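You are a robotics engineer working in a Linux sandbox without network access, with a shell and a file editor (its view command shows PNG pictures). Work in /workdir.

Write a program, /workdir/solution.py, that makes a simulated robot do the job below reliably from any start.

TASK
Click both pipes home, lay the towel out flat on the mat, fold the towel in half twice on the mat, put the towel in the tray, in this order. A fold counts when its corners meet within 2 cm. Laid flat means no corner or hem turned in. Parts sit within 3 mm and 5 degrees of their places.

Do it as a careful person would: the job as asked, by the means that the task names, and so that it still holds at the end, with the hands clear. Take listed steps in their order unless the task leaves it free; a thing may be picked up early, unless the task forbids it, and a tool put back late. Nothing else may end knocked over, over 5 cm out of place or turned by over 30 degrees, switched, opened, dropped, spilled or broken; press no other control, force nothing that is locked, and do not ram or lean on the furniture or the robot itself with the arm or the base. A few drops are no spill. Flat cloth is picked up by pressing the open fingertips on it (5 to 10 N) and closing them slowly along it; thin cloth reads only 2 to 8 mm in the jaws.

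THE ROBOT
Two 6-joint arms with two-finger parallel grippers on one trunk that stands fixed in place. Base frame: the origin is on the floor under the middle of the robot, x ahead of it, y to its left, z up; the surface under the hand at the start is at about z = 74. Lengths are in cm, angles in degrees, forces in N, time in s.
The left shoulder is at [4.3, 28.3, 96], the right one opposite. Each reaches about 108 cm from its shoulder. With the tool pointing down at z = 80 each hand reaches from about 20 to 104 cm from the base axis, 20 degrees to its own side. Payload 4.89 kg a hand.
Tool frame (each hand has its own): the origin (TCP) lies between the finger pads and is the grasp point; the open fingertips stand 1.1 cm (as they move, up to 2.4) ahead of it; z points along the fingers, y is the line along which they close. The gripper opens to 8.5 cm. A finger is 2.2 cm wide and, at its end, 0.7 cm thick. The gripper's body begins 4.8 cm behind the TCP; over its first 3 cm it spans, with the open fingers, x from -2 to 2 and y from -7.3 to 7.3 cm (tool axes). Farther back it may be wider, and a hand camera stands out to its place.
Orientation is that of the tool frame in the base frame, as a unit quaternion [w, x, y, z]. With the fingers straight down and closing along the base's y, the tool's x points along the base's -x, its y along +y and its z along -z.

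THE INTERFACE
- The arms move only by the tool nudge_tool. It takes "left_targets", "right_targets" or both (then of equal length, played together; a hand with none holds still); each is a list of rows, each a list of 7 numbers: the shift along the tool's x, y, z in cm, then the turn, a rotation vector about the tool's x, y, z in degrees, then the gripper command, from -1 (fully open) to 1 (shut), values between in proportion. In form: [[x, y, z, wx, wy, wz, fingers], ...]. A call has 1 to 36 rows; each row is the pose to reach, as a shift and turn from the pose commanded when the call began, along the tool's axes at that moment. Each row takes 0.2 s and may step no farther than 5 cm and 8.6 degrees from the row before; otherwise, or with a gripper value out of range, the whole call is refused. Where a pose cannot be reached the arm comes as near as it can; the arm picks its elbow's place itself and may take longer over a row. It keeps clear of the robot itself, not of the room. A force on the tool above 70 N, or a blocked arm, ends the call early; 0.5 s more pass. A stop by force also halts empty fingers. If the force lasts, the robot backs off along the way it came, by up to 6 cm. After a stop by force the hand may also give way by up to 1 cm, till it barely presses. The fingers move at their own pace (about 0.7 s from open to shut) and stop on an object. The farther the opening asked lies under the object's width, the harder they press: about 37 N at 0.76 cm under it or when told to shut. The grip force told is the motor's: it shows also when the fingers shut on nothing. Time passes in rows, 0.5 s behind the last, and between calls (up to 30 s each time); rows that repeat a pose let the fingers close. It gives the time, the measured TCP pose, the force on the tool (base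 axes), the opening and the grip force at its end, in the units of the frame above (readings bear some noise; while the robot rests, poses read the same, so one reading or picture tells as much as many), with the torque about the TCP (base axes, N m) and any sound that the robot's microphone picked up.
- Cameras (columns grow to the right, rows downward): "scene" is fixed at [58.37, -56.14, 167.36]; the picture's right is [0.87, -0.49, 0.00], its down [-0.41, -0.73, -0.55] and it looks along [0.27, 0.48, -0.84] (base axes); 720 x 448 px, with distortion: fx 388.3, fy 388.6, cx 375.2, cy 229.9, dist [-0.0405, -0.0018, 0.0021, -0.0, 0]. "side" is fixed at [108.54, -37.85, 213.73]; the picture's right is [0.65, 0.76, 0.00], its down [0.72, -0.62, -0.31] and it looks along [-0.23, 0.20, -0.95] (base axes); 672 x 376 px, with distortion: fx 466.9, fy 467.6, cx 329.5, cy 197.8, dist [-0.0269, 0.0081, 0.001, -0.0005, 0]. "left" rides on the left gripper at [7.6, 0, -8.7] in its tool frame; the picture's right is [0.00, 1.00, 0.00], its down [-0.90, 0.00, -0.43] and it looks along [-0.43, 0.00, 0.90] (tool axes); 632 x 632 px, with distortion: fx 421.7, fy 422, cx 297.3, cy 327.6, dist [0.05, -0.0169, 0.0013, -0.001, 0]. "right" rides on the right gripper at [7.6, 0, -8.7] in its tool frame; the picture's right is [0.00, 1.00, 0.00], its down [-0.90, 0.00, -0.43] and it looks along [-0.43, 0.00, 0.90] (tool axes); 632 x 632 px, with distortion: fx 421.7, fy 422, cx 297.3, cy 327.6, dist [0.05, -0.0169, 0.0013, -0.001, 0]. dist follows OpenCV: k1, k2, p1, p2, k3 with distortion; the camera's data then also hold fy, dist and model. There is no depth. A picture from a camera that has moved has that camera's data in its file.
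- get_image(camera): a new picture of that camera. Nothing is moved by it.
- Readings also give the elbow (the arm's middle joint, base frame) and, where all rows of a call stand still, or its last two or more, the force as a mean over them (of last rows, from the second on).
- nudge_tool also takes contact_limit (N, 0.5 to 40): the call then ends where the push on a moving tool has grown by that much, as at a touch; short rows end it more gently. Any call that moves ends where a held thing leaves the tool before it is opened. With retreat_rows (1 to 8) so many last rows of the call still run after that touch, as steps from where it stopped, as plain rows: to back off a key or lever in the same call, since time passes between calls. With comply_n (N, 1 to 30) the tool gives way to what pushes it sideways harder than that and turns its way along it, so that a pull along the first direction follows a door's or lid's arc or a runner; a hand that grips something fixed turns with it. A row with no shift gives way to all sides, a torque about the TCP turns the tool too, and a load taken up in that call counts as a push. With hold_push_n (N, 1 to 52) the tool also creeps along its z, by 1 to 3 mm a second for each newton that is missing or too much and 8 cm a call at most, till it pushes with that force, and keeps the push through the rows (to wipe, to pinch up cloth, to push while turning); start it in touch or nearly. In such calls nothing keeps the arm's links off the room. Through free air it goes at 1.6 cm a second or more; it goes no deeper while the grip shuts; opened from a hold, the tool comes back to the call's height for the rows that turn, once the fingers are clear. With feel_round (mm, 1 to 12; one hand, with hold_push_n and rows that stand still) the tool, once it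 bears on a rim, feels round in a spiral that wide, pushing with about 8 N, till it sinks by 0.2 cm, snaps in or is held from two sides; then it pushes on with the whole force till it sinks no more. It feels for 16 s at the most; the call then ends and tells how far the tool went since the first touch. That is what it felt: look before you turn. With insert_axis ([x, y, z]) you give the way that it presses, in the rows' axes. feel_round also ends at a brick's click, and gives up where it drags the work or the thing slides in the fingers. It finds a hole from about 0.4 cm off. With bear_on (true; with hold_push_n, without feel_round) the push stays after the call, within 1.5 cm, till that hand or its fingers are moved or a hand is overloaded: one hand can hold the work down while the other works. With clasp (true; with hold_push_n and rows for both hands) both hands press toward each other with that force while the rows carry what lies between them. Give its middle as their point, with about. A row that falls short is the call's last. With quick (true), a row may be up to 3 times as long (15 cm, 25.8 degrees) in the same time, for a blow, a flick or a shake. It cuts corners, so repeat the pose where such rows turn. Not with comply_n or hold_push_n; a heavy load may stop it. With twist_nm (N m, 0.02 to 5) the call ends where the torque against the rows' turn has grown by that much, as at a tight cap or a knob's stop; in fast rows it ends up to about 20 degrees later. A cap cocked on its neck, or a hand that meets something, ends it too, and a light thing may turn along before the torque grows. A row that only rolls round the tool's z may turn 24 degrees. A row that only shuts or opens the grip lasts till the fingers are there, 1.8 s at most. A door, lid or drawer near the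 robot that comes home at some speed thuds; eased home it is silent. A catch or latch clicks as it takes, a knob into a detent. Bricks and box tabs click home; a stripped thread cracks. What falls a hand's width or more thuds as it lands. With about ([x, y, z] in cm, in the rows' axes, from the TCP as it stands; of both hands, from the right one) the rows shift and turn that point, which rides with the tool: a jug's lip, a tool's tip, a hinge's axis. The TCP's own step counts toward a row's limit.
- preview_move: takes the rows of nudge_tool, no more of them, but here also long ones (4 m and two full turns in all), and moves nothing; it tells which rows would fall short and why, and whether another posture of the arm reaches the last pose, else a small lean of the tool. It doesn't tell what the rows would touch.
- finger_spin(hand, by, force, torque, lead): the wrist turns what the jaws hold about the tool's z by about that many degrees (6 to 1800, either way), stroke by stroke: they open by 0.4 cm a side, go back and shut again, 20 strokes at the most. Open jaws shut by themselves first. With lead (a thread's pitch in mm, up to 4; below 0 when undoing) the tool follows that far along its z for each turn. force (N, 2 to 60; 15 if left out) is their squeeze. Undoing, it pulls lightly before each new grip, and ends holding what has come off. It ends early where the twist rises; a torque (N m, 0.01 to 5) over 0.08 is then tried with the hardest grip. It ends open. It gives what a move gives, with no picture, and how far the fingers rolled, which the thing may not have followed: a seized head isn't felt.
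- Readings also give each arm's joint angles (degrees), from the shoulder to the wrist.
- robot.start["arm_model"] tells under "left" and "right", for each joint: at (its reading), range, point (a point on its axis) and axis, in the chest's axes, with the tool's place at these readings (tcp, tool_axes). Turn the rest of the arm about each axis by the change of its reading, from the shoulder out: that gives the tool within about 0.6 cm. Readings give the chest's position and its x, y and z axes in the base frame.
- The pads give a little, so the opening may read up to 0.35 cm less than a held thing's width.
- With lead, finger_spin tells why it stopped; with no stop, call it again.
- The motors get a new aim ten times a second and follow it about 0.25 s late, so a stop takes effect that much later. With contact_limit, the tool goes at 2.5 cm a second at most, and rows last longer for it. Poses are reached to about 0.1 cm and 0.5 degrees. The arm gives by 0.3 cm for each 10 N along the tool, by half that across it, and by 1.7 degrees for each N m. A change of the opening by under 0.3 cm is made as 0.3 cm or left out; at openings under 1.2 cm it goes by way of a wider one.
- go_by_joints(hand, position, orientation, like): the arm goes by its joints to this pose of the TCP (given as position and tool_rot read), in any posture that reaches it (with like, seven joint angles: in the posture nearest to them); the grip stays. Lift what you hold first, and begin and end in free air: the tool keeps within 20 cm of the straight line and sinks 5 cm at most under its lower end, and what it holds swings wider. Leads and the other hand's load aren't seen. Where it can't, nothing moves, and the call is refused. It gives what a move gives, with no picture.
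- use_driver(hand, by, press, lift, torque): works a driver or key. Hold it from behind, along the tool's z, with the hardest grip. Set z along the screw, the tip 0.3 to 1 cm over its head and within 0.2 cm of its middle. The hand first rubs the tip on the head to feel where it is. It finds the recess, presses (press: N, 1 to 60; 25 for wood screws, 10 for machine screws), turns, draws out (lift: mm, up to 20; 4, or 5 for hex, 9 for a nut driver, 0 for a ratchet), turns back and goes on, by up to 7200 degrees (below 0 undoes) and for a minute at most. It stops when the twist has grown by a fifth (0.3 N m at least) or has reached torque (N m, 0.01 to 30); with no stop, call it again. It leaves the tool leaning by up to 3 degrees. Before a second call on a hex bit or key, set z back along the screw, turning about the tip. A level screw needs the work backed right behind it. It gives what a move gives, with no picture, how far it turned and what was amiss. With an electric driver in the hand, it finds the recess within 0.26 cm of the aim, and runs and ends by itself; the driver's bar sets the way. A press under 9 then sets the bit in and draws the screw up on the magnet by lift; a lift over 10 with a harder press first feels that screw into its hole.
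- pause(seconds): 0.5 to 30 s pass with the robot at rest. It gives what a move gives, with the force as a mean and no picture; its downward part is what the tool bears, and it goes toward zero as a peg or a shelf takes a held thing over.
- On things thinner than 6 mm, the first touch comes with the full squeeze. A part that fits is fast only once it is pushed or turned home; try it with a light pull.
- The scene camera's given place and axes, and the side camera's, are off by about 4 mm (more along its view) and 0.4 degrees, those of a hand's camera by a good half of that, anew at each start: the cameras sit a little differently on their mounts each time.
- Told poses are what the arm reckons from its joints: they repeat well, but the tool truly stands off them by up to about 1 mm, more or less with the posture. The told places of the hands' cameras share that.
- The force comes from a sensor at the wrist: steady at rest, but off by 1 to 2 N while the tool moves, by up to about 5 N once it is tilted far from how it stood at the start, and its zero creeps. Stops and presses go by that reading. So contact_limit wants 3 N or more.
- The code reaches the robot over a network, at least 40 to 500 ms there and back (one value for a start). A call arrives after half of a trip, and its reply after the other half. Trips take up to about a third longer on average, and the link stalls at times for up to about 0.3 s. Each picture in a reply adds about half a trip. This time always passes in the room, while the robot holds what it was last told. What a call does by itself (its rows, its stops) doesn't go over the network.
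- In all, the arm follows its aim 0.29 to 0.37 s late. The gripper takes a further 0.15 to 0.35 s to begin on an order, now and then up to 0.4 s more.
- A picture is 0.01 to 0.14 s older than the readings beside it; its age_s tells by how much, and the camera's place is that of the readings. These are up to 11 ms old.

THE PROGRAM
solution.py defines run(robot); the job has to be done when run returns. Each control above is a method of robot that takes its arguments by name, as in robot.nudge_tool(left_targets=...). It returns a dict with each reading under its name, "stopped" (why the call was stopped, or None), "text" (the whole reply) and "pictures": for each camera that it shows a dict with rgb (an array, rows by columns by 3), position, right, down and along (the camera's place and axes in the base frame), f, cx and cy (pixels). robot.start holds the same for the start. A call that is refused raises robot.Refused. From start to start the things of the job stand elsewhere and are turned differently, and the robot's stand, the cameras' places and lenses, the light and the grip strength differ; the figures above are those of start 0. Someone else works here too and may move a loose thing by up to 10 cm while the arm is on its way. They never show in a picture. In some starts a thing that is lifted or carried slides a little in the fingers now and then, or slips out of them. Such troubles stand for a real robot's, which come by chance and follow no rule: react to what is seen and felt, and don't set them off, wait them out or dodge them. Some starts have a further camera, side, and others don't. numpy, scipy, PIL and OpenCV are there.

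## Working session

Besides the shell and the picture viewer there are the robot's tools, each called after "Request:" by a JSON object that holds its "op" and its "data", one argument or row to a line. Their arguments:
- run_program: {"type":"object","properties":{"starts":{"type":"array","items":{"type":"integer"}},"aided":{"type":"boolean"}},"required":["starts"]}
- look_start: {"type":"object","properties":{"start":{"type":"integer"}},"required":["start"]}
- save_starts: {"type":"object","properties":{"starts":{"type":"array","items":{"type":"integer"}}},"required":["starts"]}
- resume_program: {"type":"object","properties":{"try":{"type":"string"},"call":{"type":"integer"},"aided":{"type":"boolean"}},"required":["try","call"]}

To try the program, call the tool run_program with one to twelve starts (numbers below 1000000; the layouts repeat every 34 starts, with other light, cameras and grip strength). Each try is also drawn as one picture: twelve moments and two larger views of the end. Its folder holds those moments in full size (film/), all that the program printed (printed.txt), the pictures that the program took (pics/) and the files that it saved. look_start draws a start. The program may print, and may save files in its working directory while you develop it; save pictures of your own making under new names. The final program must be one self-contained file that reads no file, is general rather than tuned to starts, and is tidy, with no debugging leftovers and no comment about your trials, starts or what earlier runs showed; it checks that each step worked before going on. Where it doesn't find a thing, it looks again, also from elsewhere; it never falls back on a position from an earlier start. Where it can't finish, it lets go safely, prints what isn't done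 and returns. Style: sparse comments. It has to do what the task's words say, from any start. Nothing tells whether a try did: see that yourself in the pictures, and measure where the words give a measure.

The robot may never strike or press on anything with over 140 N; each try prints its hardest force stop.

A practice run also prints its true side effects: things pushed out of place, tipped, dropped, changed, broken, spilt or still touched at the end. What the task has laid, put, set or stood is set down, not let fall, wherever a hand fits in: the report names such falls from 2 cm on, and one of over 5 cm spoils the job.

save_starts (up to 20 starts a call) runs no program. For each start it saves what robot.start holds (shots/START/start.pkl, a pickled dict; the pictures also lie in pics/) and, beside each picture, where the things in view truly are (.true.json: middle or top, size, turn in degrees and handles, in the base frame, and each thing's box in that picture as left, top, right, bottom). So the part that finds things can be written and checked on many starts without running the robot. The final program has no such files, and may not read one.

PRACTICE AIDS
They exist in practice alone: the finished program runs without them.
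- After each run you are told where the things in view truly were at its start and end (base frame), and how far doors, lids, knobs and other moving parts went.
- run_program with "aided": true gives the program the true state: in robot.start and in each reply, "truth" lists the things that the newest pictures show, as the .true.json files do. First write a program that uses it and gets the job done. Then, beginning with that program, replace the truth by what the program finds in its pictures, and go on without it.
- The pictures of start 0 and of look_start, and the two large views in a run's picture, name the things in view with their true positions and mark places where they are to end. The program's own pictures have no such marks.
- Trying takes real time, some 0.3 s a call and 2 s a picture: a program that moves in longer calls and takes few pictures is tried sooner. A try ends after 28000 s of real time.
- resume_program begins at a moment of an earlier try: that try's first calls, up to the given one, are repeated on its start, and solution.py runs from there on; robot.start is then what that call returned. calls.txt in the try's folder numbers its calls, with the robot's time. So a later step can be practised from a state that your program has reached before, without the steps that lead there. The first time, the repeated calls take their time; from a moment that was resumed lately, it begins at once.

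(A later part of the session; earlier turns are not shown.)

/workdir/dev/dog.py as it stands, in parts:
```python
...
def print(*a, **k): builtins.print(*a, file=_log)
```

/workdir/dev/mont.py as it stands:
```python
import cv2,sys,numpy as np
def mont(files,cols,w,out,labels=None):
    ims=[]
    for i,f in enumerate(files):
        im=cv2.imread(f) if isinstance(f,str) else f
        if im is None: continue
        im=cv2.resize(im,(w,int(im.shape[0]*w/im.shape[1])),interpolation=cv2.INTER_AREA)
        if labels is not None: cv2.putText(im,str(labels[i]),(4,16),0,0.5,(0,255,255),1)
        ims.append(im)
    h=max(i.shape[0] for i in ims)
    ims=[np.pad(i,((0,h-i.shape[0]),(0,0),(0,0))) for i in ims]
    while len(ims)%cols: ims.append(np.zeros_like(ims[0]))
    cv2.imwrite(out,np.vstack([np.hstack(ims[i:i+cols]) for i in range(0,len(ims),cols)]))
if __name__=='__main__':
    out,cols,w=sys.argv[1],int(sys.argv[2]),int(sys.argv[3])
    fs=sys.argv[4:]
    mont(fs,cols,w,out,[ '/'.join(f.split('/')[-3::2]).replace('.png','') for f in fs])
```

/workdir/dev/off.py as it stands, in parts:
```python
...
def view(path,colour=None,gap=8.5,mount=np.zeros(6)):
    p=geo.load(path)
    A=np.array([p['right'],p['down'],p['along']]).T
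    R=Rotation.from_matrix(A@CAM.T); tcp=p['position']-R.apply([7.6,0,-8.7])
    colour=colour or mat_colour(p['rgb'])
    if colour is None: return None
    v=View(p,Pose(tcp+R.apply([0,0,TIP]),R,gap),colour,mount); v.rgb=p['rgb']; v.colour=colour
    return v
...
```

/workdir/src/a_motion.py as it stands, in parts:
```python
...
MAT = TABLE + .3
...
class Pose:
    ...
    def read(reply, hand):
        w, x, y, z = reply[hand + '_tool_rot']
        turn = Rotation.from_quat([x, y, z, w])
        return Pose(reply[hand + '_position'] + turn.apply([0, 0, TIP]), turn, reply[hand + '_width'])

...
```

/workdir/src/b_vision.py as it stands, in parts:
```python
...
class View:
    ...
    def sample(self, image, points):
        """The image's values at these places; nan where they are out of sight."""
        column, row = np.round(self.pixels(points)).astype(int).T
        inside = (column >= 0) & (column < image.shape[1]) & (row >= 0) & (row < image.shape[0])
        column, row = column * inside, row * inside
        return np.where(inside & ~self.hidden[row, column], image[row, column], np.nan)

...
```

```bash
cd /workdir; cat src/d_shape.py; for f in dev/b.sh dev/mk.sh dev/hook.py dev/x_common.py dev/x_c2.py dev/x3.py dev/s2.py; do echo "#### $f"; cat $f; done
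```

```text
# ---------------------------------------------------------------- the towel's outline

SPACING = .1


def fit_line(points):
    dx, dy, x, y = cv2.fitLine(np.float32(points), cv2.DIST_HUBER, .1, .01, .01).ravel().astype(float)
    return np.array([x, y]), np.array([dx, dy])


def crossing(first, second):
    (p, u), (q, v) = first, second
    return p + u * np.linalg.lstsq(np.column_stack([u, -v]), q - p, rcond=None)[0][0]


class Corner:
    """A right angle in the outline. edge[hand] leads to the corner that the other hand would take."""

    def __init__(self, index, at, edge):
        self.index, self.at, self.edge = index, at, edge
        self.run, self.blue, self.doubt = {}, {}, 0.


class Shape:
    """The towel's outline on a level plane, counter-clockwise."""

    def __init__(self, view, outline, z):
        self.view, self.z = view, z
        inside = cv2.drawContours(np.zeros(view.light.shape, np.uint8), [outline.astype(np.int32)], 0, 1, -1) > 0
        blueness = view.tint[..., 1]
        self.blue = inside & (blueness > np.median(blueness[inside]) + .04)
        ridges = cv2.morphologyEx(blueness, cv2.MORPH_TOPHAT, np.ones((21, 21), np.uint8))
        self.striped = float(opened(self.blue & (ridges > .06), 3)[inside].mean())
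        self.burnt = float(view.burnt[inside].mean())
        self.white = float(view.shows['white'][inside].mean())
        cut = view.cut_off(outline)
        points = view.places(gaussian_filter1d(outline, 1.2, axis=0, mode='wrap'), z)
        if cv2.contourArea(np.float32(points), oriented=True) < 0:
            points, cut = points[::-1], cut[::-1]
        along = np.concatenate([[0], np.cumsum(np.linalg.norm(np.diff(points, axis=0), axis=1))])
        steps = np.arange(0, along[-1], SPACING)
        self.points = np.column_stack([np.interp(steps, along, column) for column in points.T])
        self.cut = np.interp(steps, along, cut) > 0
        self.area = cv2.contourArea(np.float32(self.points))
        self.middle = (self.points.min(0) + self.points.max(0)) / 2
        self.whole = self.cut.mean() < .02

    def stretch(self, index, start, end):
        steps = np.arange(round(start / SPACING), round(end / SPACING), 1 if end > start else -1)
        return self.points[(index + steps) % len(self.points)]

    def corners(self):
        back, ahead = (np.roll(self.points, k, 0) - self.points for k in (18, -18))
        inner = np.degrees(np.arctan2(ahead[:, 0] * back[:, 1] - ahead[:, 1] * back[:, 0], np.sum(ahead * back, 1))) % 360
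        sharpest = (inner == minimum_filter1d(inner, 31, mode='wrap')) & (inner < 125)
        found = []
        for index in np.flatnonzero(sharpest & ~maximum_filter1d(self.cut, 31, mode='wrap')):
            lines = {hand: fit_line(self.stretch(index, .4 * SIDE[hand], 2.6 * SIDE[hand])) for hand in HANDS}
            at = crossing(*lines.values())
            edge = {hand: way * np.sign((point - at) @ way) for hand, (point, way) in lines.items()}
            if abs(edge['left'] @ edge['right']) > .42 or length(at - self.points[index]) > .55:
                continue
            found.append(self.describe(Corner(index, at, edge)))
        return found

    def blue_share(self, corner, hand, alongs, inwards):
        places = [at_height(corner.at + a * corner.edge[hand] + i * corner.edge[OTHER[hand]], self.z)
                  for a in alongs for i in inwards]
        return float(np.mean(np.nan_to_num(self.view.sample(self.blue, places))))

    def describe(self, corner):
        for hand, way in corner.edge.items():
            onward = self.stretch(corner.index, 0, TOWEL * SIDE[hand])
            bend = np.abs((onward[15:] - onward[:-15]) @ left_of(way)) > .6
            corner.run[hand] = SPACING * (15 + (np.argmax(bend) if bend.any() else len(bend)))
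            corner.blue[hand] = self.blue_share(corner, hand, np.arange(1, 2.6, .2), (.15, .3)) > .25
        patch = np.arange(1, 2.5, .15)
        corner.doubt = 25 * abs(corner.edge['left'] @ corner.edge['right']) + 30 * self.blue_share(corner, 'left', patch, patch)
        return corner

    def neighbours(self):
        """Pairs of corners that seem to share a hem, the likeliest first."""
        corners, ranked = self.corners(), []
        for left in corners:
            for right in corners:
                hem = (right.index - left.index) % len(self.points) * SPACING
                if length(left.at - right.at) < 9 or hem > 1.25 * TOWEL:
                    continue
                ways = np.diff(self.stretch(left.index, 1, hem - 1)[::10], axis=0)
                winding = sum(max(abs(wrap(angle_of(b) - angle_of(a))) - 8, 0) for a, b in zip(ways, ways[1:]))
                shown = sum(min(run, 6) for c in (left, right) for run in c.run.values())
                rank = (min(hem, 2 * TOWEL - hem) + shown - winding / 15 - left.doubt - right.doubt
                        - 12 * (left.blue['left'] != right.blue['right']))
                print('   pair', left.at.round(1), right.at.round(1), 'hem', round(hem), 'wind', round(winding), 'doubt', round(left.doubt), round(right.doubt), 'rank', round(rank))
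                ranked.append((rank, {'left': left, 'right': right}))
        return [pair for _, pair in sorted(ranked, key=lambda item: -item[0])]

    def quad(self):
        """The corners of the four-sided figure that fits best, counter-clockwise from the near left."""
        corners = cv2.boxPoints(cv2.minAreaRect(np.float32(self.points))).astype(float)
        corners = corners[np.argsort([wrap(angle_of(c - corners.mean(0)) - 270) for c in corners])]
        for _ in range(3):
            lines = []
            for start, end in zip(corners, np.roll(corners, -1, 0)):
                way, offsets = unit(end - start), self.points - start
                near = (np.abs(offsets @ left_of(way)) < 2.5) & (np.abs(offsets @ way / length(end - start) - .5) < .42)
                lines.append(fit_line(self.points[near]) if near.sum() > 20 else (start, way))
            corners = np.array([crossing(lines[i - 1], lines[i]) for i in range(4)])
        return corners

    def strays(self, quad):
        """How far the outline falls short of the figure, and how far it stands out of it."""
        figure = np.float32(quad)
        outside = max(-cv2.pointPolygonTest(figure, tuple(map(float, p)), True) for p in self.points[::3])
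        border = np.vstack([np.linspace(a, b, 30) for a, b in zip(quad, np.roll(quad, -1, 0))])
        short = max(-cv2.pointPolygonTest(np.float32(self.points), tuple(map(float, p)), True) for p in border)
        return short, outside


def sides_of(quad):
    return np.linalg.norm(np.roll(quad, -1, 0) - quad, axis=1)


def find_towel(view, z, basin):
    """The white thing with blue lines that lies within reach, outside the tray."""
    middle, angle = basin
    tray = [at_height(middle + along * heading(angle) + across * heading(angle + 90), level)
            for along in np.linspace(-11.7, 17.5, 8) for across in (-11.6, 11.6) for level in (TABLE, TRAY_RIM)]
    cloth = opened((view.shows['white'] | view.shows['blue']) & ~view.hidden & ~view.silhouette(tray), 5)
    found = []
    for outline in outlines(cv2.erode(cloth.astype(np.uint8), np.ones((3, 3), np.uint8)), 1500):
        shape = Shape(view, outline, z)
        print('   blob', np.round(shape.middle, 1), round(shape.area), round(shape.striped, 3), round(shape.white, 2), shape.whole)
        if ((shape.striped > .015 or shape.burnt > .3) and shape.white > .7
                and 20 < shape.area < 1.3 * TOWEL ** 2 and 55 < shape.middle[0] < 100):
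            found.append(shape)
    return max(found, key=lambda shape: shape.area ** .5 * max(shape.striped, .015), default=None)


def find_mat(view):
    outline = max(outlines(opened(view.shows['mat'] & ~view.hidden, 7), 5000), key=len, default=None)
    if outline is not None:
        middle, size, _ = cv2.minAreaRect(np.float32(view.places(outline, MAT)))
        if min(size) > TOWEL + 4 and view.cut_off(outline).mean() < .15:
            return np.array(middle)
#### dev/b.sh
#!/bin/bash
cd /workdir; dev/mk.sh ${2:-2400} src/[a-y]_*.py dev/hook.py $1
#### dev/mk.sh
#!/bin/bash
# usage: mk.sh seconds files...
w=$1; shift
( echo "WATCH=$w"; cat /workdir/dev/dog.py; cat "$@" ) > /workdir/solution.py
python3 -m py_compile /workdir/solution.py && ! grep -n "while " /workdir/solution.py | grep -v '#' | grep -E "^\s*[0-9]+:\s*while "
#### dev/hook.py

def _show(s, tag=''):
    l = s.reply
    print(tag, 't', l['clock'], *[f"| {h[0]} {np.round(s.actual(h).tip,2).tolist()} F{l[h+'_wrist_force']} w{l[h+'_width']}" for h in HANDS if s.pose[h].tip[2] < 97], l.get('heard') or '', l.get('stopped') or '')
Arms.show = _show
_look = Eyes.look
_seen = {}
def _spy(self, hand):
    get = self.robot.get_image
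    class R:
        def get_image(_, **k):
            r = get(**k); self.last = r; return r
    real, self.robot = self.robot, R()
    try: v = _look(self, hand)
    finally: self.robot = real
    out = []; n = {}
    for t in self.last.get('truth', []):
        n[t['name']] = n.get(t['name'], 0) + 1
        if t['name'] == 'towel':
            C = np.array(t['own_corners']); d = (t['own_corners'], 'top', t['top_z'], 'D', [round(length(C[i] - C[j]), 1) for i, j in ((0,1),(1,2),(2,3),(3,0),(0,2),(1,3))])
        else: d = (t.get('centre') or t.get('top'), t.get('tilt'), t.get('yaw'))
        key = (t['name'], str(d))
        if key not in _seen: out.append(f"{t['name']} {d}")
        _seen[key] = 1
    if out: print('      TRUTH', self.arms.reply['clock'], ' ; '.join(out))
    return v
Eyes.look = _spy
_play = Arms.play
def _play2(self, rows, **o):
    t0 = self.reply['clock']
    ok = _play(self, rows, **o)
    if 'hold_push_n' in o and len(next(iter(rows.values()))) > 6:
        odd = [l for l in self.reply['text'].split('\n') if not l.startswith(('left_', 'right_', 'clock', 'chest')) and l.strip()]
        print('   PUSHROWS', len(next(iter(rows.values()))), 'dt', round(self.reply['clock'] - t0, 1), {h: (np.round(self.actual(h).tip - p[-1].tip, 2).tolist(), self.width(h), self.force(h).tolist()) for h, p in rows.items()}, odd)
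    if not ok and 'as much as was asked' not in str(self.reply['stopped']): print('   NOT ARRIVED', self.reply['clock'], self.reply['stopped'], {h: np.round(self.actual(h).tip - p[-1].tip, 1).tolist() for h, p in rows.items()})
    if not ok and not self.reply["stopped"]: print("   TEXT", self.reply["text"][:400].replace("\n", " | "))
    if self.reply.get('heard'): print('   HEARD', self.reply['clock'], self.reply['heard'])
    return ok
Arms.play = _play2
#### dev/x_common.py
def setup(robot, name=None):
    arms = Arms(robot); eyes = Eyes(robot, arms)
    for l in open(f'/workdir/runs/{name}/log.txt') if name else []:
        if l.startswith('mount'): eyes.mount['right'] = np.array(l.split('[')[1].split(']')[0].split(), float)
    f = Folder(arms, eyes); f.basin = (np.array([73.1, -32.8]), 0.); f.mat = np.array([79., 1.7]); f.survey()
    return arms, eyes, f
def variant():
    n = int(open('/workdir/dev/variant').read())
    open('/workdir/dev/variant', 'w').write(str(n + 1))
    return n

def fold2b(f, q, insets, depth=4.6, newtons=12, endlean=60, z=2.2, opening=3.5, pitch=(25, 0), bias=0.):
    """far -> near; insets: {hand: distance from the open (right) edge}"""
    arms = f.arms; gap = depth + .7
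    near, far = q[:2].mean(0), q[2:].mean(0); way = unit(near - far); across = left_of(-way); mid = (near + far) / 2
    width = length(q[3] - q[2]); R = length(far - near) / 2 - depth
    PT = dict(zip(HANDS, pitch))
    def at(c, rise, lean, gap=0):
        return {h: Pose.down(at_height(c + (i - width / 2) * across, MAT + rise), angle_of(-way) - 90 * SIDE[h], PT[h], gap).but(lean=lean * way) for h, i in insets.items()}
    P = at(far + (depth - gap / 2) * way, .1, 4, gap)
    print('spare', {h: round(spare_reach(h, p), 1) for h, p in P.items()})
    arms.move(reachable({h: p.but(shift=(0, 4 * SIDE[h], 13)) for h, p in P.items()}), reachable(each(P, shift=(0, 0, 6))))
    f.pinch(P, newtons, way, 4, at_height(2.5 * way, 3.5)); f.eyes.look('right')
    f.carry(at(mid - .35 * R * way, .72 * R, -5), step=1.8); f.eyes.look('right')
    f.carry(at(mid + .15 * R * way, .86 * R, -.4 * endlean), at(mid + .6 * R * way, .66 * R, -.75 * endlean), at(mid + (R - .8 + bias) * way, 4, -endlean), step=1.8); f.eyes.look('right')
    f.carry(at(mid + (R + bias) * way, z, -endlean), step=1.5)
    up = at_height(-way * np.cos(np.radians(endlean)), np.sin(np.radians(endlean)))
    arms.move({h: arms.pose[h].but(gap=opening, shift=(opening / 2 - .3) * up) for h in P}, rows=4, rest=2); f.eyes.look('right'); arms.show('open')
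    arms.move(*[{h: arms.pose[h].but(shift=at_height(a * way, r)) for h in P} for a, r in ((4, 1.5), (7, 6))], step=1.2, rest=0); f.eyes.look('right')

def fold1y(f, quad, x=83.8):
    left, right = (quad[0] + quad[3]) / 2, (quad[1] + quad[2]) / 2
    middle, angle, gap = (left + right) / 2, angle_of(left - right) - 90, 4
    poses = pair(middle, MAT + .1, angle, length(left - right) - 4, gap=gap)
    f.approach(quad, poses); f.pinch(poses, 7)
    span, leg = f.held_span(), (TOWEL - gap) / 2
    start = np.array([x, f.mat[1]])
    f.carry(pair(middle, MAT + leg + 3, angle, span), pair(start, MAT + leg + 3, 0, span, lean=28), step=2.2, rest=2)
    f.drag_down(start, 20, 0, span, (0, 0), leg, MAT, 42); f.let_go(1.5)

def fold2y(f, q, inset=6, depth=4.6, newtons=12, endlean=60, z=2.2, opening=3.5, bias=0., lean0=4, tilt=4, out=((4, 1.5), (7, 6)), looks=True):
    """left -> right with the right hand; inset from the open (far) edge"""
    arms = f.arms; gap = depth + .7; h = 'right'
    look = lambda: looks and f.eyes.look(h)
    src = q[3] + inset * unit(q[0] - q[3]); dst = q[2] + inset * unit(q[1] - q[2]); way = unit(dst - src); mid = (src + dst) / 2
    R = length(dst - src) / 2 - depth
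    first, last = angle_of(q[3] - q[0]), angle_of(q[2] - q[1])
    at = lambda c, rise, lean, yaw=last, gap=0: {h: Pose.down(at_height(c, MAT + rise), yaw, 0, gap).but(lean=lean * way)}
    P = at(src + (depth - gap / 2) * way, .1, lean0, first, gap)
    print('spare', {h: round(spare_reach(h, p), 1) for h, p in P.items()})
    arms.move(reachable(each(P, shift=(0, 0, 13))), reachable(each(P, shift=(0, 0, 6))))
    f.pinch(P, newtons, way, tilt, at_height(2.5 * way, 3.5))
    f.carry(at(mid - .35 * R * way, .72 * R, -5, first), step=1.8); look()
    f.carry(at(mid + .15 * R * way, .86 * R, -.4 * endlean), at(mid + .6 * R * way, .66 * R, -.75 * endlean), at(mid + (R - .8 + bias) * way, 4, -endlean), at(mid + (R + bias) * way, z, -endlean), step=1.8); look()
    up = at_height(-way * np.cos(np.radians(endlean)), np.sin(np.radians(endlean)))
    arms.move({h: arms.pose[h].but(gap=opening, shift=(opening / 2 - .3) * up)}, rows=4, rest=2); look(); arms.show('open')
    arms.move(*[{h: arms.pose[h].but(shift=at_height(a * way, r))} for a, r in out], step=1.2, rest=0); look()

def flip(f, h, hem, way, yaw, d, course, newtons, lift=(2.5, 3.5)):
    """course: (gap, lean) rows; the inner fingertip stays put"""
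    arms = f.arms; gap, lean0 = course[0]
    P = Pose.down(at_height(hem + (d - gap / 2) * way, MAT + .1), yaw, 0, gap).but(lean=lean0 * way)
    arms.move(reachable({h: P.raised(9)}), rest=0)
    f.press({h: P}, newtons)
    p = arms.pose[h]
    inner = lambda g, l: max(g, .5) / 2 * at_height(np.cos(np.radians(l)) * way, np.sin(np.radians(l)))
    rows = [p.but(gap=g, lean=(l - lean0) * way, shift=inner(gap, lean0) - inner(g, l)) for g, l in course[1:]]
    arms.play({h: rows}, hold_push_n=newtons, insert_axis=arms.downward([h]))
    arms.move({h: arms.pose[h].but(shift=at_height(lift[0] * way, lift[1]), gap=0)}, step=.9)
    arms.adopt(h); arms.show('lifted')

def ramp(*keys):
    rows = [keys[0]]
    for (g0, l0), (g1, l1) in zip(keys, keys[1:]):
        n = int(max(np.ceil(abs(g1 - g0) / .36), np.ceil(abs(l1 - l0) / 5), 1))
        rows += [(g0 + (g1 - g0) * (i + 1) / n, l0 + (l1 - l0) * (i + 1) / n) for i in range(n)]
    return rows + [(0, keys[-1][1])] * 3

def trial(f, d, course, newtons, inset=7):
    arms = f.arms; h = 'right'
    f.survey(); q = f.shape.quad()
    src = q[3] + inset * unit(q[0] - q[3]); dst = q[2] + inset * unit(q[1] - q[2]); way = unit(dst - src); yaw = angle_of(q[3] - q[0])
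    at = lambda s, rise, lean, gap=0: {h: Pose.down(at_height(src + s * way, MAT + rise), yaw, 0, gap).but(lean=lean * way)}
    flip(f, h, src, way, yaw, d, course, newtons)
    f.carry(at(11, 7.5, -10), step=1.8); f.eyes.look(h); print('src', src.round(1))
    f.carry(at(5, 4.5, 10), at(1.5, 1.5, 25), step=1.8); f.let_go(3.5, [h])

def truth(f, h='right'):
    f.eyes.look(h)
    return next((np.array(t['own_corners']) for t in f.eyes.last.get('truth', []) if t['name'] == 'towel'), None)

def stopflip(f, h, hem, way, yaw, d, stop, newtons, rise):
    arms = f.arms; gap = d + .7
    P = Pose.down(at_height(hem + (d - gap / 2) * way, MAT + .1), yaw, 0, gap).but(lean=4 * way)
    arms.move(reachable({h: P.raised(9)}), rest=0); f.press({h: P}, newtons); p = arms.pose[h]
    rows = [p.but(gap=g, lean=2 * (gap - g) / (gap - stop) * way, shift=at_height((gap - g) / 2 * way, 0)) for g in np.linspace(gap, stop, int((gap - stop) / .35) + 1)[1:]]
    arms.play({h: rows}, hold_push_n=newtons, insert_axis=arms.downward([h]))
    arms.move({h: arms.pose[h].raised(rise)}, rest=1)
    arms.move({h: arms.pose[h].but(gap=0)}, rest=0)
    arms.move({h: arms.pose[h].but(shift=at_height(2.5 * way, 3.5), gap=0)}, step=.9); arms.adopt(h)

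def cycle(f, name, grab, inset=7, release=False):
    arms = f.arms; h = 'right'
    f.survey(); q = f.measure(TOWEL, TOWEL / 2, 1.3)
    if q is None or q[3][1] > 20: print('# strip spoiled'); return False
    src = q[3] + inset * unit(q[0] - q[3]); dst = q[2] + inset * unit(q[1] - q[2]); way = unit(dst - src); yaw = angle_of(q[3] - q[0])
    L = length(dst - src)
    at = lambda s, rise, lean, gap=0: {h: Pose.down(at_height(src + s * way, MAT + rise), yaw, 0, gap).but(lean=lean * way)}
    grab(f, h, src, way, yaw)
    f.carry(at(11, 7.5, -10), step=1.8); C = truth(f)
    both = min(C[0, 2], C[3, 2]) > 78.5 and length(C[0] - C[3]) < 4.5
    if not both: print('#', name, 'MISS', C[0], C[3])
    else:
        f.carry(at(17.5, 9.3, -18), at(23, 7, -28), at(L - 3, 4.2, -35), at(L - 2.2, 3, -35), step=1.8); C = truth(f)
        if release:
            up = at_height(-way * .82, .57)
            arms.move({h: arms.pose[h].but(gap=3.5, shift=1.45 * up)}, rows=4, rest=2)
            arms.move(*[{h: arms.pose[h].but(shift=at_height(a * way, r))} for a, r in ((4, 1.5), (7, 6))], step=1.2, rest=0)
            f.survey(); C = truth(f); print('#', name, 'REL', (C[[2, 0, 3]] - C[1]).round(1).tolist()); return True
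        print('#', name, 'OK', (C[[2, 0, 3]] - C[1]).round(1).tolist(), 'w', arms.width(h))
        f.carry(at(23, 7, -28), at(17.5, 9.3, -18), at(11, 7.5, -5), step=2.5, rest=0)
    f.carry(at(6, 4.5, 10), at(2.6, 1.5, 25), step=1.8); f.let_go(4, [h])
    return True

def to_strip(robot):
    arms = Arms(robot); eyes = Eyes(robot, arms); f = Folder(arms, eyes); f.basin = (np.array([73.1, -32.8]), 0.)
    arms.lift_clear(100); arms.move(PARK); f.survey(); f.look_over(f.mat); f.survey()
    f.lay_out(0); f.survey(); q = f.smooth()
    q = q + 0
    fold1y(f, q)
    return f
#### dev/x_c2.py
def to_strip_x(robot):
    arms = Arms(robot); eyes = Eyes(robot, arms); f = Folder(arms, eyes); f.basin = (np.array([73.1, -32.8]), 0.)
    arms.lift_clear(100); arms.move(PARK); f.survey(); f.look_over(f.mat); f.survey()
    for a in range(3):
        f.lay_out(a); f.put_down(); f.survey(); q = f.smooth()
        if q is not None: break
    else: return None
    f.fold_once(q)
    return f

def scoop2(f, poses, way, newtons, tilt, lift, shut_rows=4, step=.35):
    arms = f.arms
    f.press(poses, newtons)
    gap = max(pose.gap for pose in poses.values())
    steps = [(g, gap - max(g, .6)) for g in [*np.arange(gap - step, 1.25, -step), *[0] * shut_rows]]
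    rows = {hand: [arms.pose[hand].but(gap=g, shift=at_height(shut / 2 * way, 0), lean=tilt * shut / (gap - .6) * way) for g, shut in steps] for hand in poses}
    arms.play(rows, hold_push_n=newtons, insert_axis=arms.downward(poses))
    lifted = arms.move({hand: arms.pose[hand].but(shift=lift, gap=0) for hand in poses}, step=.9)
    for hand in poses: arms.adopt(hand)
    return lifted and f.holds(poses)

def cyc(f, name, depth, gap, newtons, lean, tilt, inset=(2.2, 2.2), pitch=(25, 0)):
    arms = f.arms
    f.survey(); quad = f.measure(TOWEL, TOWEL / 2, 1.3); C0 = truth(f)
    if quad is None or length(C0[1] - C0[2]) > 1.6: print('# strip spoiled'); return False
    near, far = quad[:2].mean(0), quad[2:].mean(0)
    way, first = unit(far - near), angle_of(quad[0] - quad[1]) - 90
    near = near + (inset[1] - inset[0]) / 2 * left_of(way)
    poses = pair(near + (depth - gap / 2) * way, MAT + .1, first, length(quad[0] - quad[1]) - sum(inset), pitch, lean, gap)
    wide = {hand: pose.but(shift=at_height(4 * unit(pose.tip[:2] - poses[OTHER[hand]].tip[:2]), 13)) for hand, pose in poses.items()}
    arms.move(reachable(wide), reachable(each(poses, shift=(0, 0, 6))))
    held = scoop2(f, poses, heading(first), newtons, tilt, at_height(2.5 * way, 3.5))
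    w0 = [arms.width(h) for h in HANDS]; span = f.held_span()
    held = held and f.carry(pair(near + 9.4 * way, MAT + 8.5, first, span, pitch, 5), step=1.8)
    C = truth(f); both = min(C[1, 2], C[2, 2]) > 80.5 and length(C[1] - C[2]) < 3
    tip = arms.pose['right'].tip
    res = 'OK' if both and held else 'MISS' if held else 'LOST'
    info = f'pre {(C0[2] - C0[1])[:2].round(1)} hem {(C0[1, 0] - quad[1][0]):.1f} w {w0} top {(C[1] - tip).round(1)} bot {(C[2] - tip).round(1)}'
    if res == 'OK':
        ok = f.carry(pair(far - 13.3 * way, MAT + 10.4, first, span, (27, 5)), pair(far - 7.8 * way, MAT + 8, first, span, (28, 10), -4), pair(far - 4.5 * way, MAT + 5.5, first, span, (28, 10), -6), step=1.8)
        C = truth(f); info += f' end {(C[2] - C[1]).round(1)} {(C[1] - arms.pose["right"].tip).round(1)}'
        if not ok or length(C[1] - C[2]) > 3: res = 'LATE'
        f.carry(pair(far - 12 * way, MAT + 10, first, span, pitch), pair(near + 9.4 * way, MAT + 8, first, span, pitch, 5), step=2.5, rest=0)
    print('# CYC', name, res, info)
    back = np.clip(63.2 - near[0], -1.5, 1.)
    arms.move(*[each(poses, shift=at_height(ahead * way, rise), gap=0) for ahead, rise in ((5, 4.5), (gap / 2 + .8, 1.6))], step=1.5)
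    f.unhand(-way, 3)
    return True

#### dev/x3.py
def run(robot):
    v = [(2.3, 1., 1.6), (2.9, 1., 0), (2.6, 1., 0)][variant() % 3]
    Folder.DEPTH, Folder.SLACK, Folder.SKEW = v; print('# V', v)
    f = to_strip_x(robot)
    if f is None: return
    for i in range(3):
        f.survey(); q = f.ready(TOWEL, TOWEL / 2, 1.6)
        if q is None: break
        f.fold_again(q); Folder.DEPTH = 2.9
    f.top_offset(f.shape.quad())
#### dev/s2.py
import sys,glob,re,ast,numpy as np
np.set_printoptions(precision=1,suppress=True)
for d in sorted(glob.glob(f'/workdir/runs/{sys.argv[1]}_start*')):
    out=[]; C=None; on=False; tip=None
    for l in open(d+'/log.txt'):
        m=re.search(r"towel \((\[\[.*?\]\])",l)
        if m:
            C=np.array(ast.literal_eval(m.group(1)))
            if on and tip is not None and tip[2]<77 and tip[0]>80: out.append(f'held tip-far {tip[0]-C[3,0]:.1f} moved {C[3,0]-C0[3,0]:.1f} up {C[1,2]-tip[2]:.1f}/{C[2,2]-tip[2]:.1f}'); tip=None
        m=re.search(r"^carried.* r (\[.*?\])",l)
        if m: tip=np.array(ast.literal_eval(m.group(1)))
        if l.startswith('measure'):
            a=float(l.split('area')[1])
            if 380<a<500: on=True; C0=C; t=f'pre {(C[2]-C[1])[:2]} z{C[2,2]}'
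            elif a<=380 and on:
                D=max(np.linalg.norm(a-b) for a in C for b in C); t=f'SQ {D:.1f} moved {C[3,0]-C0[3,0]:.1f} '+' '.join(str(v) for v in (C-C[3])[:3])+' strays'+re.search(r'strays (\[.*?\])',l).group(1)
            else: continue
            if not out or out[-1]!=t: out.append(t)
        if on and l.startswith('pinched'): out.append('w'+'/'.join(re.findall(r' w([\d.]+)',l)))
        if l.startswith('left behind') and float(l.split()[2])>0: out.append('LB'+l.split()[2])
        if 'NOT ARR' in l: out.append(l.strip()[:80])
        if l.startswith(('# V','# top','# lay out 1','# lay out 2')): out.append(l.strip()[2:40])
    print(d[-3:],*out)
```

```bash
cd /workdir; python3 dev/s2.py 078; cat dev/pk.py dev/dog.py; ls runs/078_start*/ | head -30; ls runs | tail -12
```

```text
112 V (2.9, 1.0, 0) pre [-0.6  0.4] z74.9 w0.45/0.32 held tip-far -3.7 moved -0.2 up 2.5/1.0 SQ 2.2 moved -0.1 [ 0.2 -0.3  0.5] [2.2 0.2 0. ] [1.6 0.5 0.7] strays[0.6 0.2] top [-0.1 -0.2] 0 1.0
113 V (2.9, 1.0, 0) pre [-0.3  0.3] z74.6 w0.44/0.61 held tip-far -4.2 moved -0.3 up 1.7/-0.5 SQ 2.9 moved -0.3 [ 0.1 -0.2  0.4] [ 0.3 -0.2  0.7] [-1.4 -0.7  2.4] strays[0.7 0.2] top [-0.8 -0.6] -4 1.0
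114 V (2.6, 1.0, 0) pre [-0.2  0.5] z74.5 w0.2/0.28 held tip-far -3.9 moved -0.3 up 1.5/0.8 SQ 1.6 moved -0.4 [ 0.1 -0.2  0.6] [0.2 1.  0.7] [-0.7  1.2  0.8] strays[0.9 0.3] top [0.2 0.5] 4 1.0
115 V (2.3, 1.0, 1.6) pre [-0.2  0.2] z74.8 w0.23/0.27 held tip-far -3.6 moved -0.3 up 1.2/1.2 SQ 2.6 moved -0.3 [ 0.1 -0.2  0.2] [ 2.3 -0.3  0. ] [-0.2 -0.4  0.8] strays[1.  0.9] top [ 0.1 -0.6] -2 0.96
116 V (2.3, 1.0, 1.6) pre [-0.1  0.3] z74.7 w0.23/0.23 held tip-far -3.4 moved -0.3 up 1.6/0.9 SQ 2.0 moved -0.3 [ 0.1 -0.3  0.5] [ 2.  -0.1  0. ] [ 1.4 -0.1  0.5] strays[0.4 0.1] top [ 0.2 -0.3] 0 1.0
117 V (2.3, 1.0, 1.6) pre [-0.2  0.1] z74.7 w0.16/0.24 held tip-far -3.4 moved -0.4 up 1.3/0.9 SQ 2.0 moved -0.5 [ 0.1 -0.1  0.4] [2.  0.1 0. ] [1.3 0.6 1.3] strays[0.9 0.4] top [ 0.7 -0.2] -2 0.93
118 V (2.6, 1.0, 0) pre [-0.6  0.5] z74.9 w0.28/0.24 held tip-far -2.6 moved -1.3 up 1.1/1.0 SQ 2.2 moved -1.3 [ 0.  -0.1  0.5] [ 1.9  0.8 -0.1] [1.5 1.3 0.3] strays[1.1 0.1] top [0.6 0.9] -4 1.0
119 V (2.6, 1.0, 0) pre [-0.2  0.2] z74.8 w0.2/0.23 held tip-far -3.3 moved -0.5 up 1.2/1.1 SQ 2.2 moved -0.4 [ 0.3 -0.3  0.2] [ 1.2 -0.4  0.3] [-0.2  1.2  0.7] strays[1.4 0.2] top [-0.7 -0.1] -2 0.94
120 V (2.3, 1.0, 1.6) pre [-0.1  0.3] z74.8 w0.16/0.27 held tip-far -3.3 moved 0.2 up 1.1/0.9 SQ 1.6 moved 0.3 [ 0.  -0.2  0.3] [-0.2 -0.3  0.4] [-1.3  0.   1. ] strays[0.5 0.2] top [-0.6 -0.6] 0 0.98
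121 V (2.6, 1.0, 0) pre [-0.3  0.6] z74.6 w0.24/0.27 held tip-far -3.5 moved -0.3 up 1.3/1.1 SQ 2.0 moved -0.3 [ 0.1 -0.2  0.4] [ 1.8  0.8 -0.1] [0.3 1.6 0.6] strays[1.  0.3] top [-1.1  0.3] 0 0.98
122 V (2.9, 1.0, 0) pre [-0.3  0.3] z74.7 w0.2/0.24 held tip-far -3.7 moved -0.1 up 1.3/0.9 SQ 1.6 moved -0.1 [ 0.2 -0.1  0.3] [0.4 0.2 0.4] [-0.4  0.7  1.4] strays[0.7 0.2] top [-0.2  0.3] 2 1.0
123 V (2.9, 1.0, 0) NOT ARRIVED 174.4 None {'left': [0.1, -1.7, -1.7], 'right': [0.0, -0.0, 0.0]} pre [-0.4  0.5] z74.9 w0.44/0.25 held tip-far -3.3 moved -1.0 up 1.1/1.0 SQ 1.4 moved -0.9 [ 0.  -0.3  0.2] [1.2 0.3 0. ] [0.6 0.5 0.4] strays[0.9 0.1] top [-0.1  0.1] -4 1.0
"""pk.py run cols width idx,idx,... [starts]: pictures counted from the end of each try"""
import sys,glob,subprocess
fs=[]
for d in sorted(glob.glob(f'/workdir/runs/{sys.argv[1]}_start*')):
    if len(sys.argv)>5 and d.split('start')[-1] not in sys.argv[5:]: continue
    p=sorted(glob.glob(d+'/pics/*.png'))
    fs+=[p[int(i)] for i in sys.argv[4].split(',')]
subprocess.run(['python3','/workdir/dev/mont.py','/workdir/dev/m.png',sys.argv[2],sys.argv[3],*fs])
import os, threading
def _bark():
    say('WATCHDOG', flush=True); os._exit(3)
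_dog = threading.Timer(WATCH, _bark); _dog.daemon = True; _dog.start()
import builtins
_log = open('log.txt', 'w', buffering=1)
say = builtins.print
def print(*a, **k): builtins.print(*a, file=_log)
runs/078_start112/:
calls.txt
film
film.png
log.txt
pics
printed.txt
solution.py

runs/078_start113/:
calls.txt
film
film.png
log.txt
pics
printed.txt
solution.py

runs/078_start114/:
calls.txt
film
film.png
log.txt
pics
printed.txt
solution.py

runs/078_start115/:
calls.txt
film
078_start112
078_start113
078_start114
078_start115
078_start116
078_start117
078_start118
078_start119
078_start120
078_start121
078_start122
078_start123
```

```bash
cd /workdir; python3 dev/pk.py 078 4 400 -3,-2 112 115 116 117 120 122; ls runs/078_start116/pics | tail -5
```

```text
115_right.png
117_right.json
117_right.png
122_right.json
122_right.png
```

View /workdir/dev/m.png

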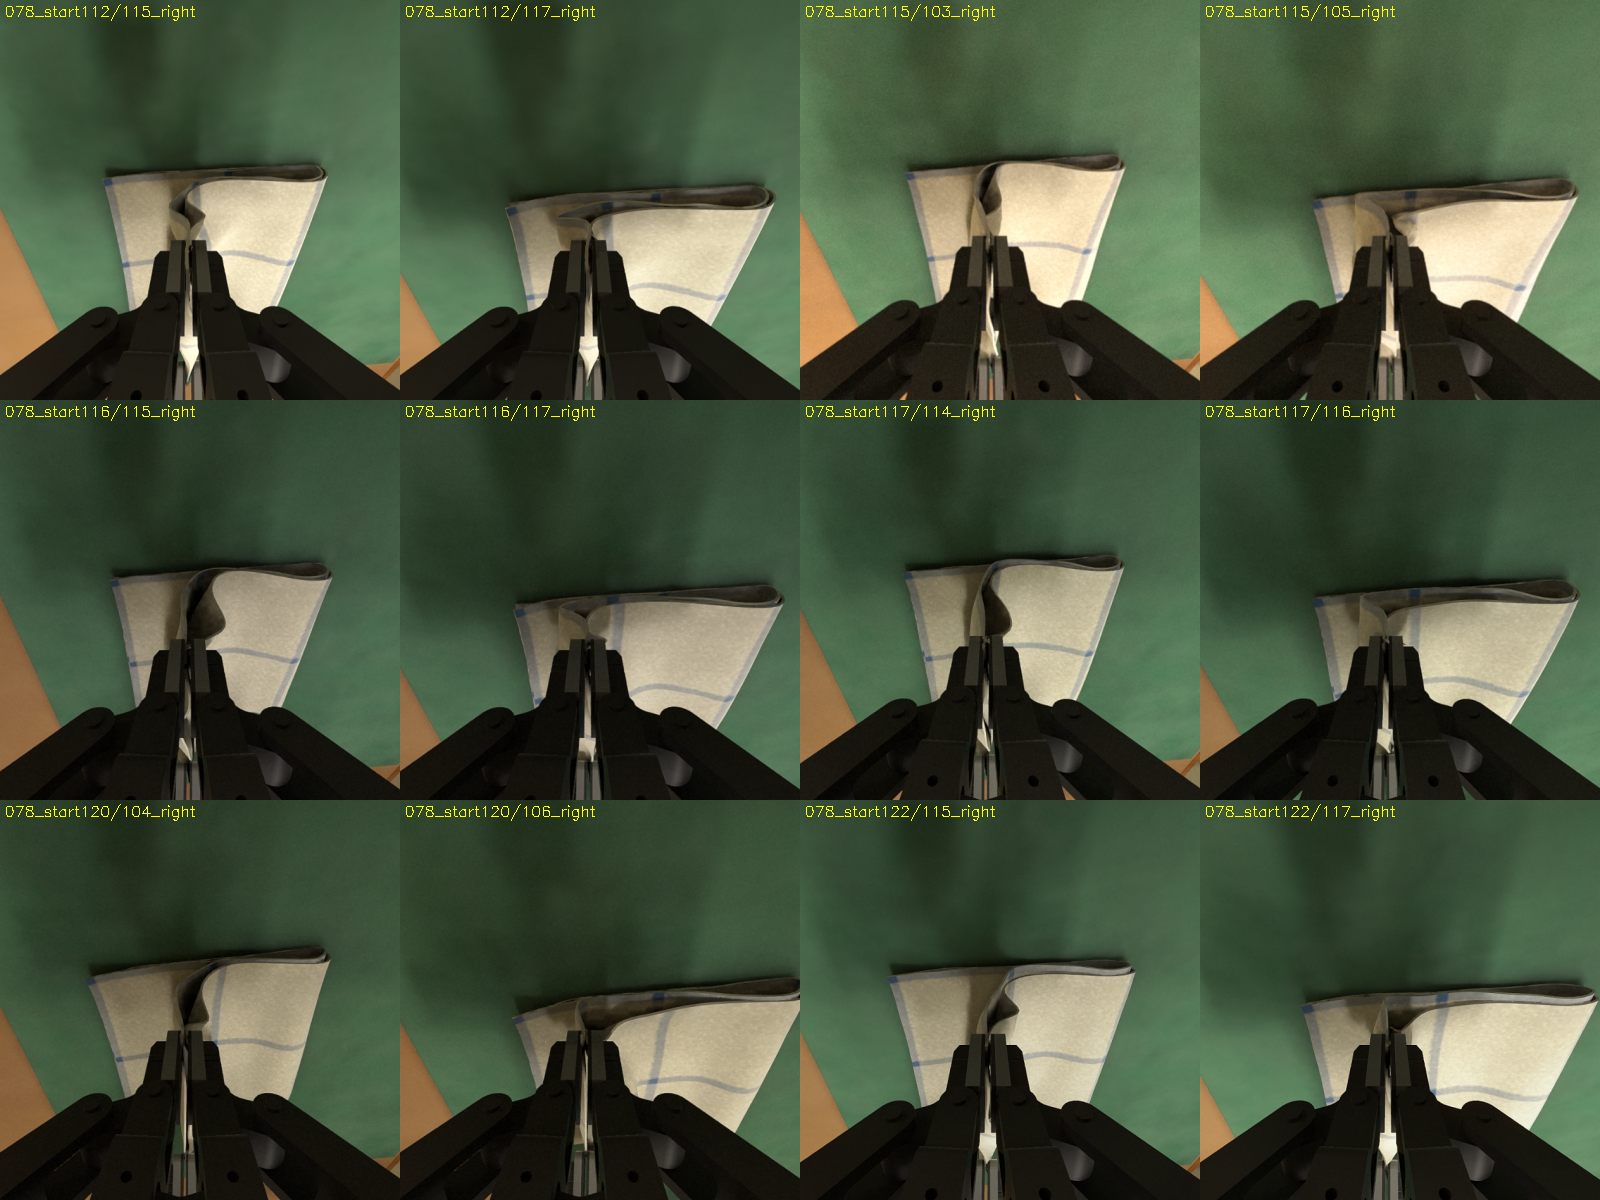

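```bash
cd /workdir; cat dev/off.py; for s in 112 113 114 115 116 117 118 119 120 121 122 123; do echo $s; grep -E "^measure|TRUTH" runs/078_start$s/log.txt | tail -2 | cut -c1-230; done; cat runs/078_start116/pics/117_right.json | head -c 1500
```

```text
import sys,json,glob,re; sys.path.insert(0,'/workdir/dev')
import geo
for f in sorted(glob.glob('/workdir/src/[a-y]_*.py')): exec(open(f).read())
np.set_printoptions(precision=2,suppress=True,linewidth=200)
CAM=np.array([[0,-.9026,-.4305],[1,0,0],[0,-.4305,.9026]])
def view(path,colour=None,gap=8.5,mount=np.zeros(6)):
    p=geo.load(path)
    A=np.array([p['right'],p['down'],p['along']]).T
    R=Rotation.from_matrix(A@CAM.T); tcp=p['position']-R.apply([7.6,0,-8.7])
    colour=colour or mat_colour(p['rgb'])
    if colour is None: return None
    v=View(p,Pose(tcp+R.apply([0,0,TIP]),R,gap),colour,mount); v.rgb=p['rgb']; v.colour=colour
    return v
def paint(v):
    im=np.zeros_like(v.rgb)
    for n,c in dict(mat=(0,120,0),white=(230,230,230),blue=(255,80,0),table=(40,80,130),orange=(0,140,255)).items(): im[v.shows[n]]=c
    d=v.black(); im[d]=im[d]//4+np.array([60,0,60],np.uint8)
    im[v.hidden]=im[v.hidden]//2+np.array([0,0,90],np.uint8)
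    return im
112
      TRUTH 203.2 towel ([[92.1, -7.8, 74.9], [94.1, -7.3, 74.4], [93.5, -7.0, 75.1], [91.9, -7.5, 74.4]], 'top', 76.2, 'D', [2.1, 1.0, 1.8, 0.6, 1.6, 2.2])
measure [[79.2, 7.0], [79.2, -8.0], [94.7, -7.6], [94.4, 7.0]] sides [15.  15.5 14.5 15.1] diag 21.2 21.3 strays [0.6 0.2] area 225
113
      TRUTH 180.7 towel ([[91.6, -7.7, 74.8], [91.8, -7.7, 75.1], [90.1, -8.2, 76.8], [91.5, -7.5, 74.4]], 'top', 76.8, 'D', [0.4, 2.5, 2.9, 0.5, 2.5, 0.8])
measure [[77.7, 7.1], [77.4, -7.7], [91.9, -7.9], [91.4, 7.3]] sides [14.8 14.5 15.2 13.8] diag 20.7 20.6 strays [0.7 0.2] area 211
114
      TRUTH 167.2 towel ([[91.2, -7.4, 75.0], [91.3, -6.2, 75.1], [90.4, -6.0, 75.2], [91.1, -7.2, 74.4]], 'top', 76.0, 'D', [1.2, 0.9, 1.6, 0.6, 1.6, 1.2])
measure [[76.2, 7.0], [76.8, -7.7], [91.2, -7.2], [90.8, 8.0]] sides [14.7 14.5 15.2 14.6] diag 20.6 21.0 strays [0.9 0.3] area 216
115
      TRUTH 169.2 towel ([[91.4, -8.1, 74.6], [93.6, -8.2, 74.4], [91.1, -8.3, 75.2], [91.3, -7.9, 74.4]], 'top', 76.4, 'D', [2.2, 2.6, 0.9, 0.3, 0.7, 2.3])
measure [[77.9, 6.6], [78.0, -8.3], [93.4, -8.0], [93.7, 6.8]] sides [14.9 15.4 14.8 15.8] diag 21.3 21.8 strays [1.  0.9] area 230
116
      TRUTH 205.3 towel ([[91.8, -7.7, 74.9], [93.7, -7.5, 74.4], [93.1, -7.5, 74.9], [91.7, -7.4, 74.4]], 'top', 76.1, 'D', [2.0, 0.8, 1.5, 0.6, 1.3, 2.0])
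measure [[78.5, 6.8], [78.7, -8.3], [94.0, -7.7], [94.5, 6.9]] sides [15.1 15.3 14.6 16. ] diag 21.3 21.8 strays [0.4 0.1] area 230
117
      TRUTH 203.4 towel ([[91.6, -8.2, 74.8], [93.5, -8.0, 74.4], [92.8, -7.5, 75.7], [91.5, -8.1, 74.4]], 'top', 77.1, 'D', [2.0, 1.6, 1.9, 0.4, 1.7, 2.0])
measure [[78.7, 6.7], [78.4, -8.2], [93.1, -8.2], [94.4, 6.3]] sides [15.  14.7 14.5 15.8] diag 20.7 21.6 strays [0.9 0.4] area 221
118
      TRUTH 172.9 towel ([[91.6, -8.2, 75.1], [93.5, -7.3, 74.5], [93.1, -6.8, 74.9], [91.6, -8.1, 74.6]], 'top', 76.0, 'D', [2.2, 0.8, 2.0, 0.5, 2.1, 2.1])
measure [[80.2, 7.8], [78.4, -6.9], [93.1, -8.8], [94.9, 6.3]] sides [14.8 14.9 15.2 14.8] diag 21.0 21.1 strays [1.1 0.1] area 220
119
      TRUTH 190.4 towel ([[91.3, -7.5, 74.7], [92.2, -7.6, 74.8], [90.8, -6.0, 75.2], [91.0, -7.2, 74.5]], 'top', 76.8, 'D', [0.9, 2.2, 1.4, 0.5, 1.7, 1.3])
measure [[77.9, 7.8], [77.3, -7.0], [92.8, -7.3], [92.5, 7.3]] sides [14.8 15.5 14.6 14.6] diag 21.2 20.9 strays [1.4 0.2] area 217
120
      TRUTH 187.5 towel ([[92.6, -8.1, 75.2], [92.4, -8.2, 75.3], [91.3, -7.9, 75.9], [92.6, -7.9, 74.9]], 'top', 76.3, 'D', [0.2, 1.3, 1.6, 0.4, 1.5, 0.5])
measure [[77.2, 5.7], [77.9, -9.3], [92.3, -8.3], [91.6, 6.3]] sides [15.  14.4 14.6 14.4] diag 20.6 20.8 strays [0.5 0.2] area 214
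121
      TRUTH 192.1 towel ([[91.9, -8.2, 74.9], [93.6, -7.2, 74.4], [92.1, -6.4, 75.1], [91.8, -8.0, 74.5]], 'top', 76.6, 'D', [2.0, 1.8, 1.7, 0.5, 1.8, 2.0])
measure [[78.3, 6.8], [77.9, -8.2], [93.4, -8.2], [93.1, 6.4]] sides [15.  15.4 14.7 14.8] diag 21.3 21.0 strays [1.  0.3] area 223
122
      TRUTH 191.0 towel ([[92.2, -7.8, 75.0], [92.4, -7.5, 75.1], [91.6, -7.0, 76.1], [92.0, -7.7, 74.7]], 'top', 77.0, 'D', [0.4, 1.4, 1.6, 0.4, 1.5, 0.6])
measure [[77.8, 6.9], [77.8, -8.3], [92.7, -7.8], [92.3, 6.8]] sides [15.2 14.9 14.6 14.5] diag 21.0 20.9 strays [0.7 0.2] area 218
123
      TRUTH 214.2 towel ([[91.6, -7.4, 74.6], [92.8, -6.8, 74.4], [92.2, -6.6, 74.8], [91.6, -7.1, 74.4]], 'top', 76.4, 'D', [1.4, 0.7, 0.9, 0.4, 1.0, 1.2])
measure [[79.1, 8.2], [78.1, -6.7], [92.8, -7.5], [94.1, 7.2]] sides [14.9 14.6 14.7 15.1] diag 20.8 21.2 strays [0.9 0.1] area 217
{"position": [89.22, -14.92, 85.89], "right": [-0.9954, -0.0112, 0.095], "down": [0.0455, 0.8184, 0.5727], "along": [-0.0842, 0.5745, -0.8142], "f": 421.7, "cx": 297.3, "cy": 327.6, "fy": 422.0, "dist": [0.05, -0.0169, 0.0013, -0.001, 0], "model": "radial", "age_s": 0.017}
```

```bash
cd /workdir; cat > dev/cr.py <<'E'
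import sys,ast
exec(open('/workdir/dev/off.py').read())
def edge(v, pts):
    c=v.sample(v.shows['white']|v.shows['blue'],pts)
    return c
for d in sorted(glob.glob(f'/workdir/runs/{sys.argv[1]}_start*')):
    P=sorted(glob.glob(d+'/pics/*right.png'))
    col=view(P[-1]).colour
    T=[np.array(ast.literal_eval(m)) for m in re.findall(r"towel \((\[\[.*?\]\])",open(d+'/log.txt').read())]
    out=[]
    for p,C in zip(P[-3:],T[-3:]):
        v=view(p,col,0 if p!=P[-1] else 8.5); r=[]
        for dy in (1,2,3,5):
            xs=np.arange(73,84,.05); c=edge(v,[(x,C[3,1]+dy,MAT+.6) for x in xs])
            i=np.argmax(c==1); r.append(round(C[3,0]-xs[i],1) if c[i-3]==0 else np.nan)
        out.append(np.array(r))
    C=T[-1]
    print(d[-3:],*out,'inner',round(C[1,0]-C[3,0],1),'outer',round(C[2,0]-C[3,0],1))
E
python3 dev/cr.py 078
```

```text
112 [13.8 13.7 13.7 13.7] [13.8 13.8 13.8 13.8] [12.9 12.9 12.9 12.9] inner 2.2 outer 1.6
113 [14.4 14.4 14.4 14.4] [14.7 14.8 14.7 14.7] [14.4 14.3 14.3 14.2] inner 0.3 outer -1.4
114 [14.9 15.  15.  15.2] [15.  15.  15.1 15.2] [14.6 14.6 14.7 14.7] inner 0.2 outer -0.7
115 [13.8 13.8 13.8 13.7] [13.9 13.9 13.8 13.8] [13.4 13.5 13.5 13.6] inner 2.3 outer -0.2
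116 [14. 14. 14. 14.] [14.1 14.1 14.1 14.2] [13.2 13.2 13.3 13.3] inner 2.0 outer 1.4
117 [13.7 13.7 13.7 13.7] [13.9 13.9 14.  13.9] [13.3 13.3 13.3 13.3] inner 2.0 outer 1.3
118 [13.1 13.2 13.2 13.1] [11.8 13.  13.  12.8] [12.8 13.4 13.3 13. ] inner 1.9 outer 1.5
119 [14.4 14.4 14.4 14.3] [14.7 14.7 14.7 14.6] [13.8 13.8 13.8 13.7] inner 1.2 outer -0.2
120 [14.6 14.6 14.7 14.8] [14.8 14.9 14.9 15. ] [15.1 15.2 15.2 15.3] inner -0.2 outer -1.3
121 [14.7 14.7 14.7 14.7] [15.  15.1 15.1 15.1] [14.1 14.1 14.1 14. ] inner 1.8 outer 0.3
122 [14.9 14.9 15.  15. ] [15.4 15.5 15.5 15.5] [14.5 14.5 14.5 14.5] inner 0.4 outer -0.4
123 [14.  13.9 14.  13.9] [13.3 14.  14.  13.8] [13.7 13.7 13.5 13.4] inner 1.2 outer 0.6
```

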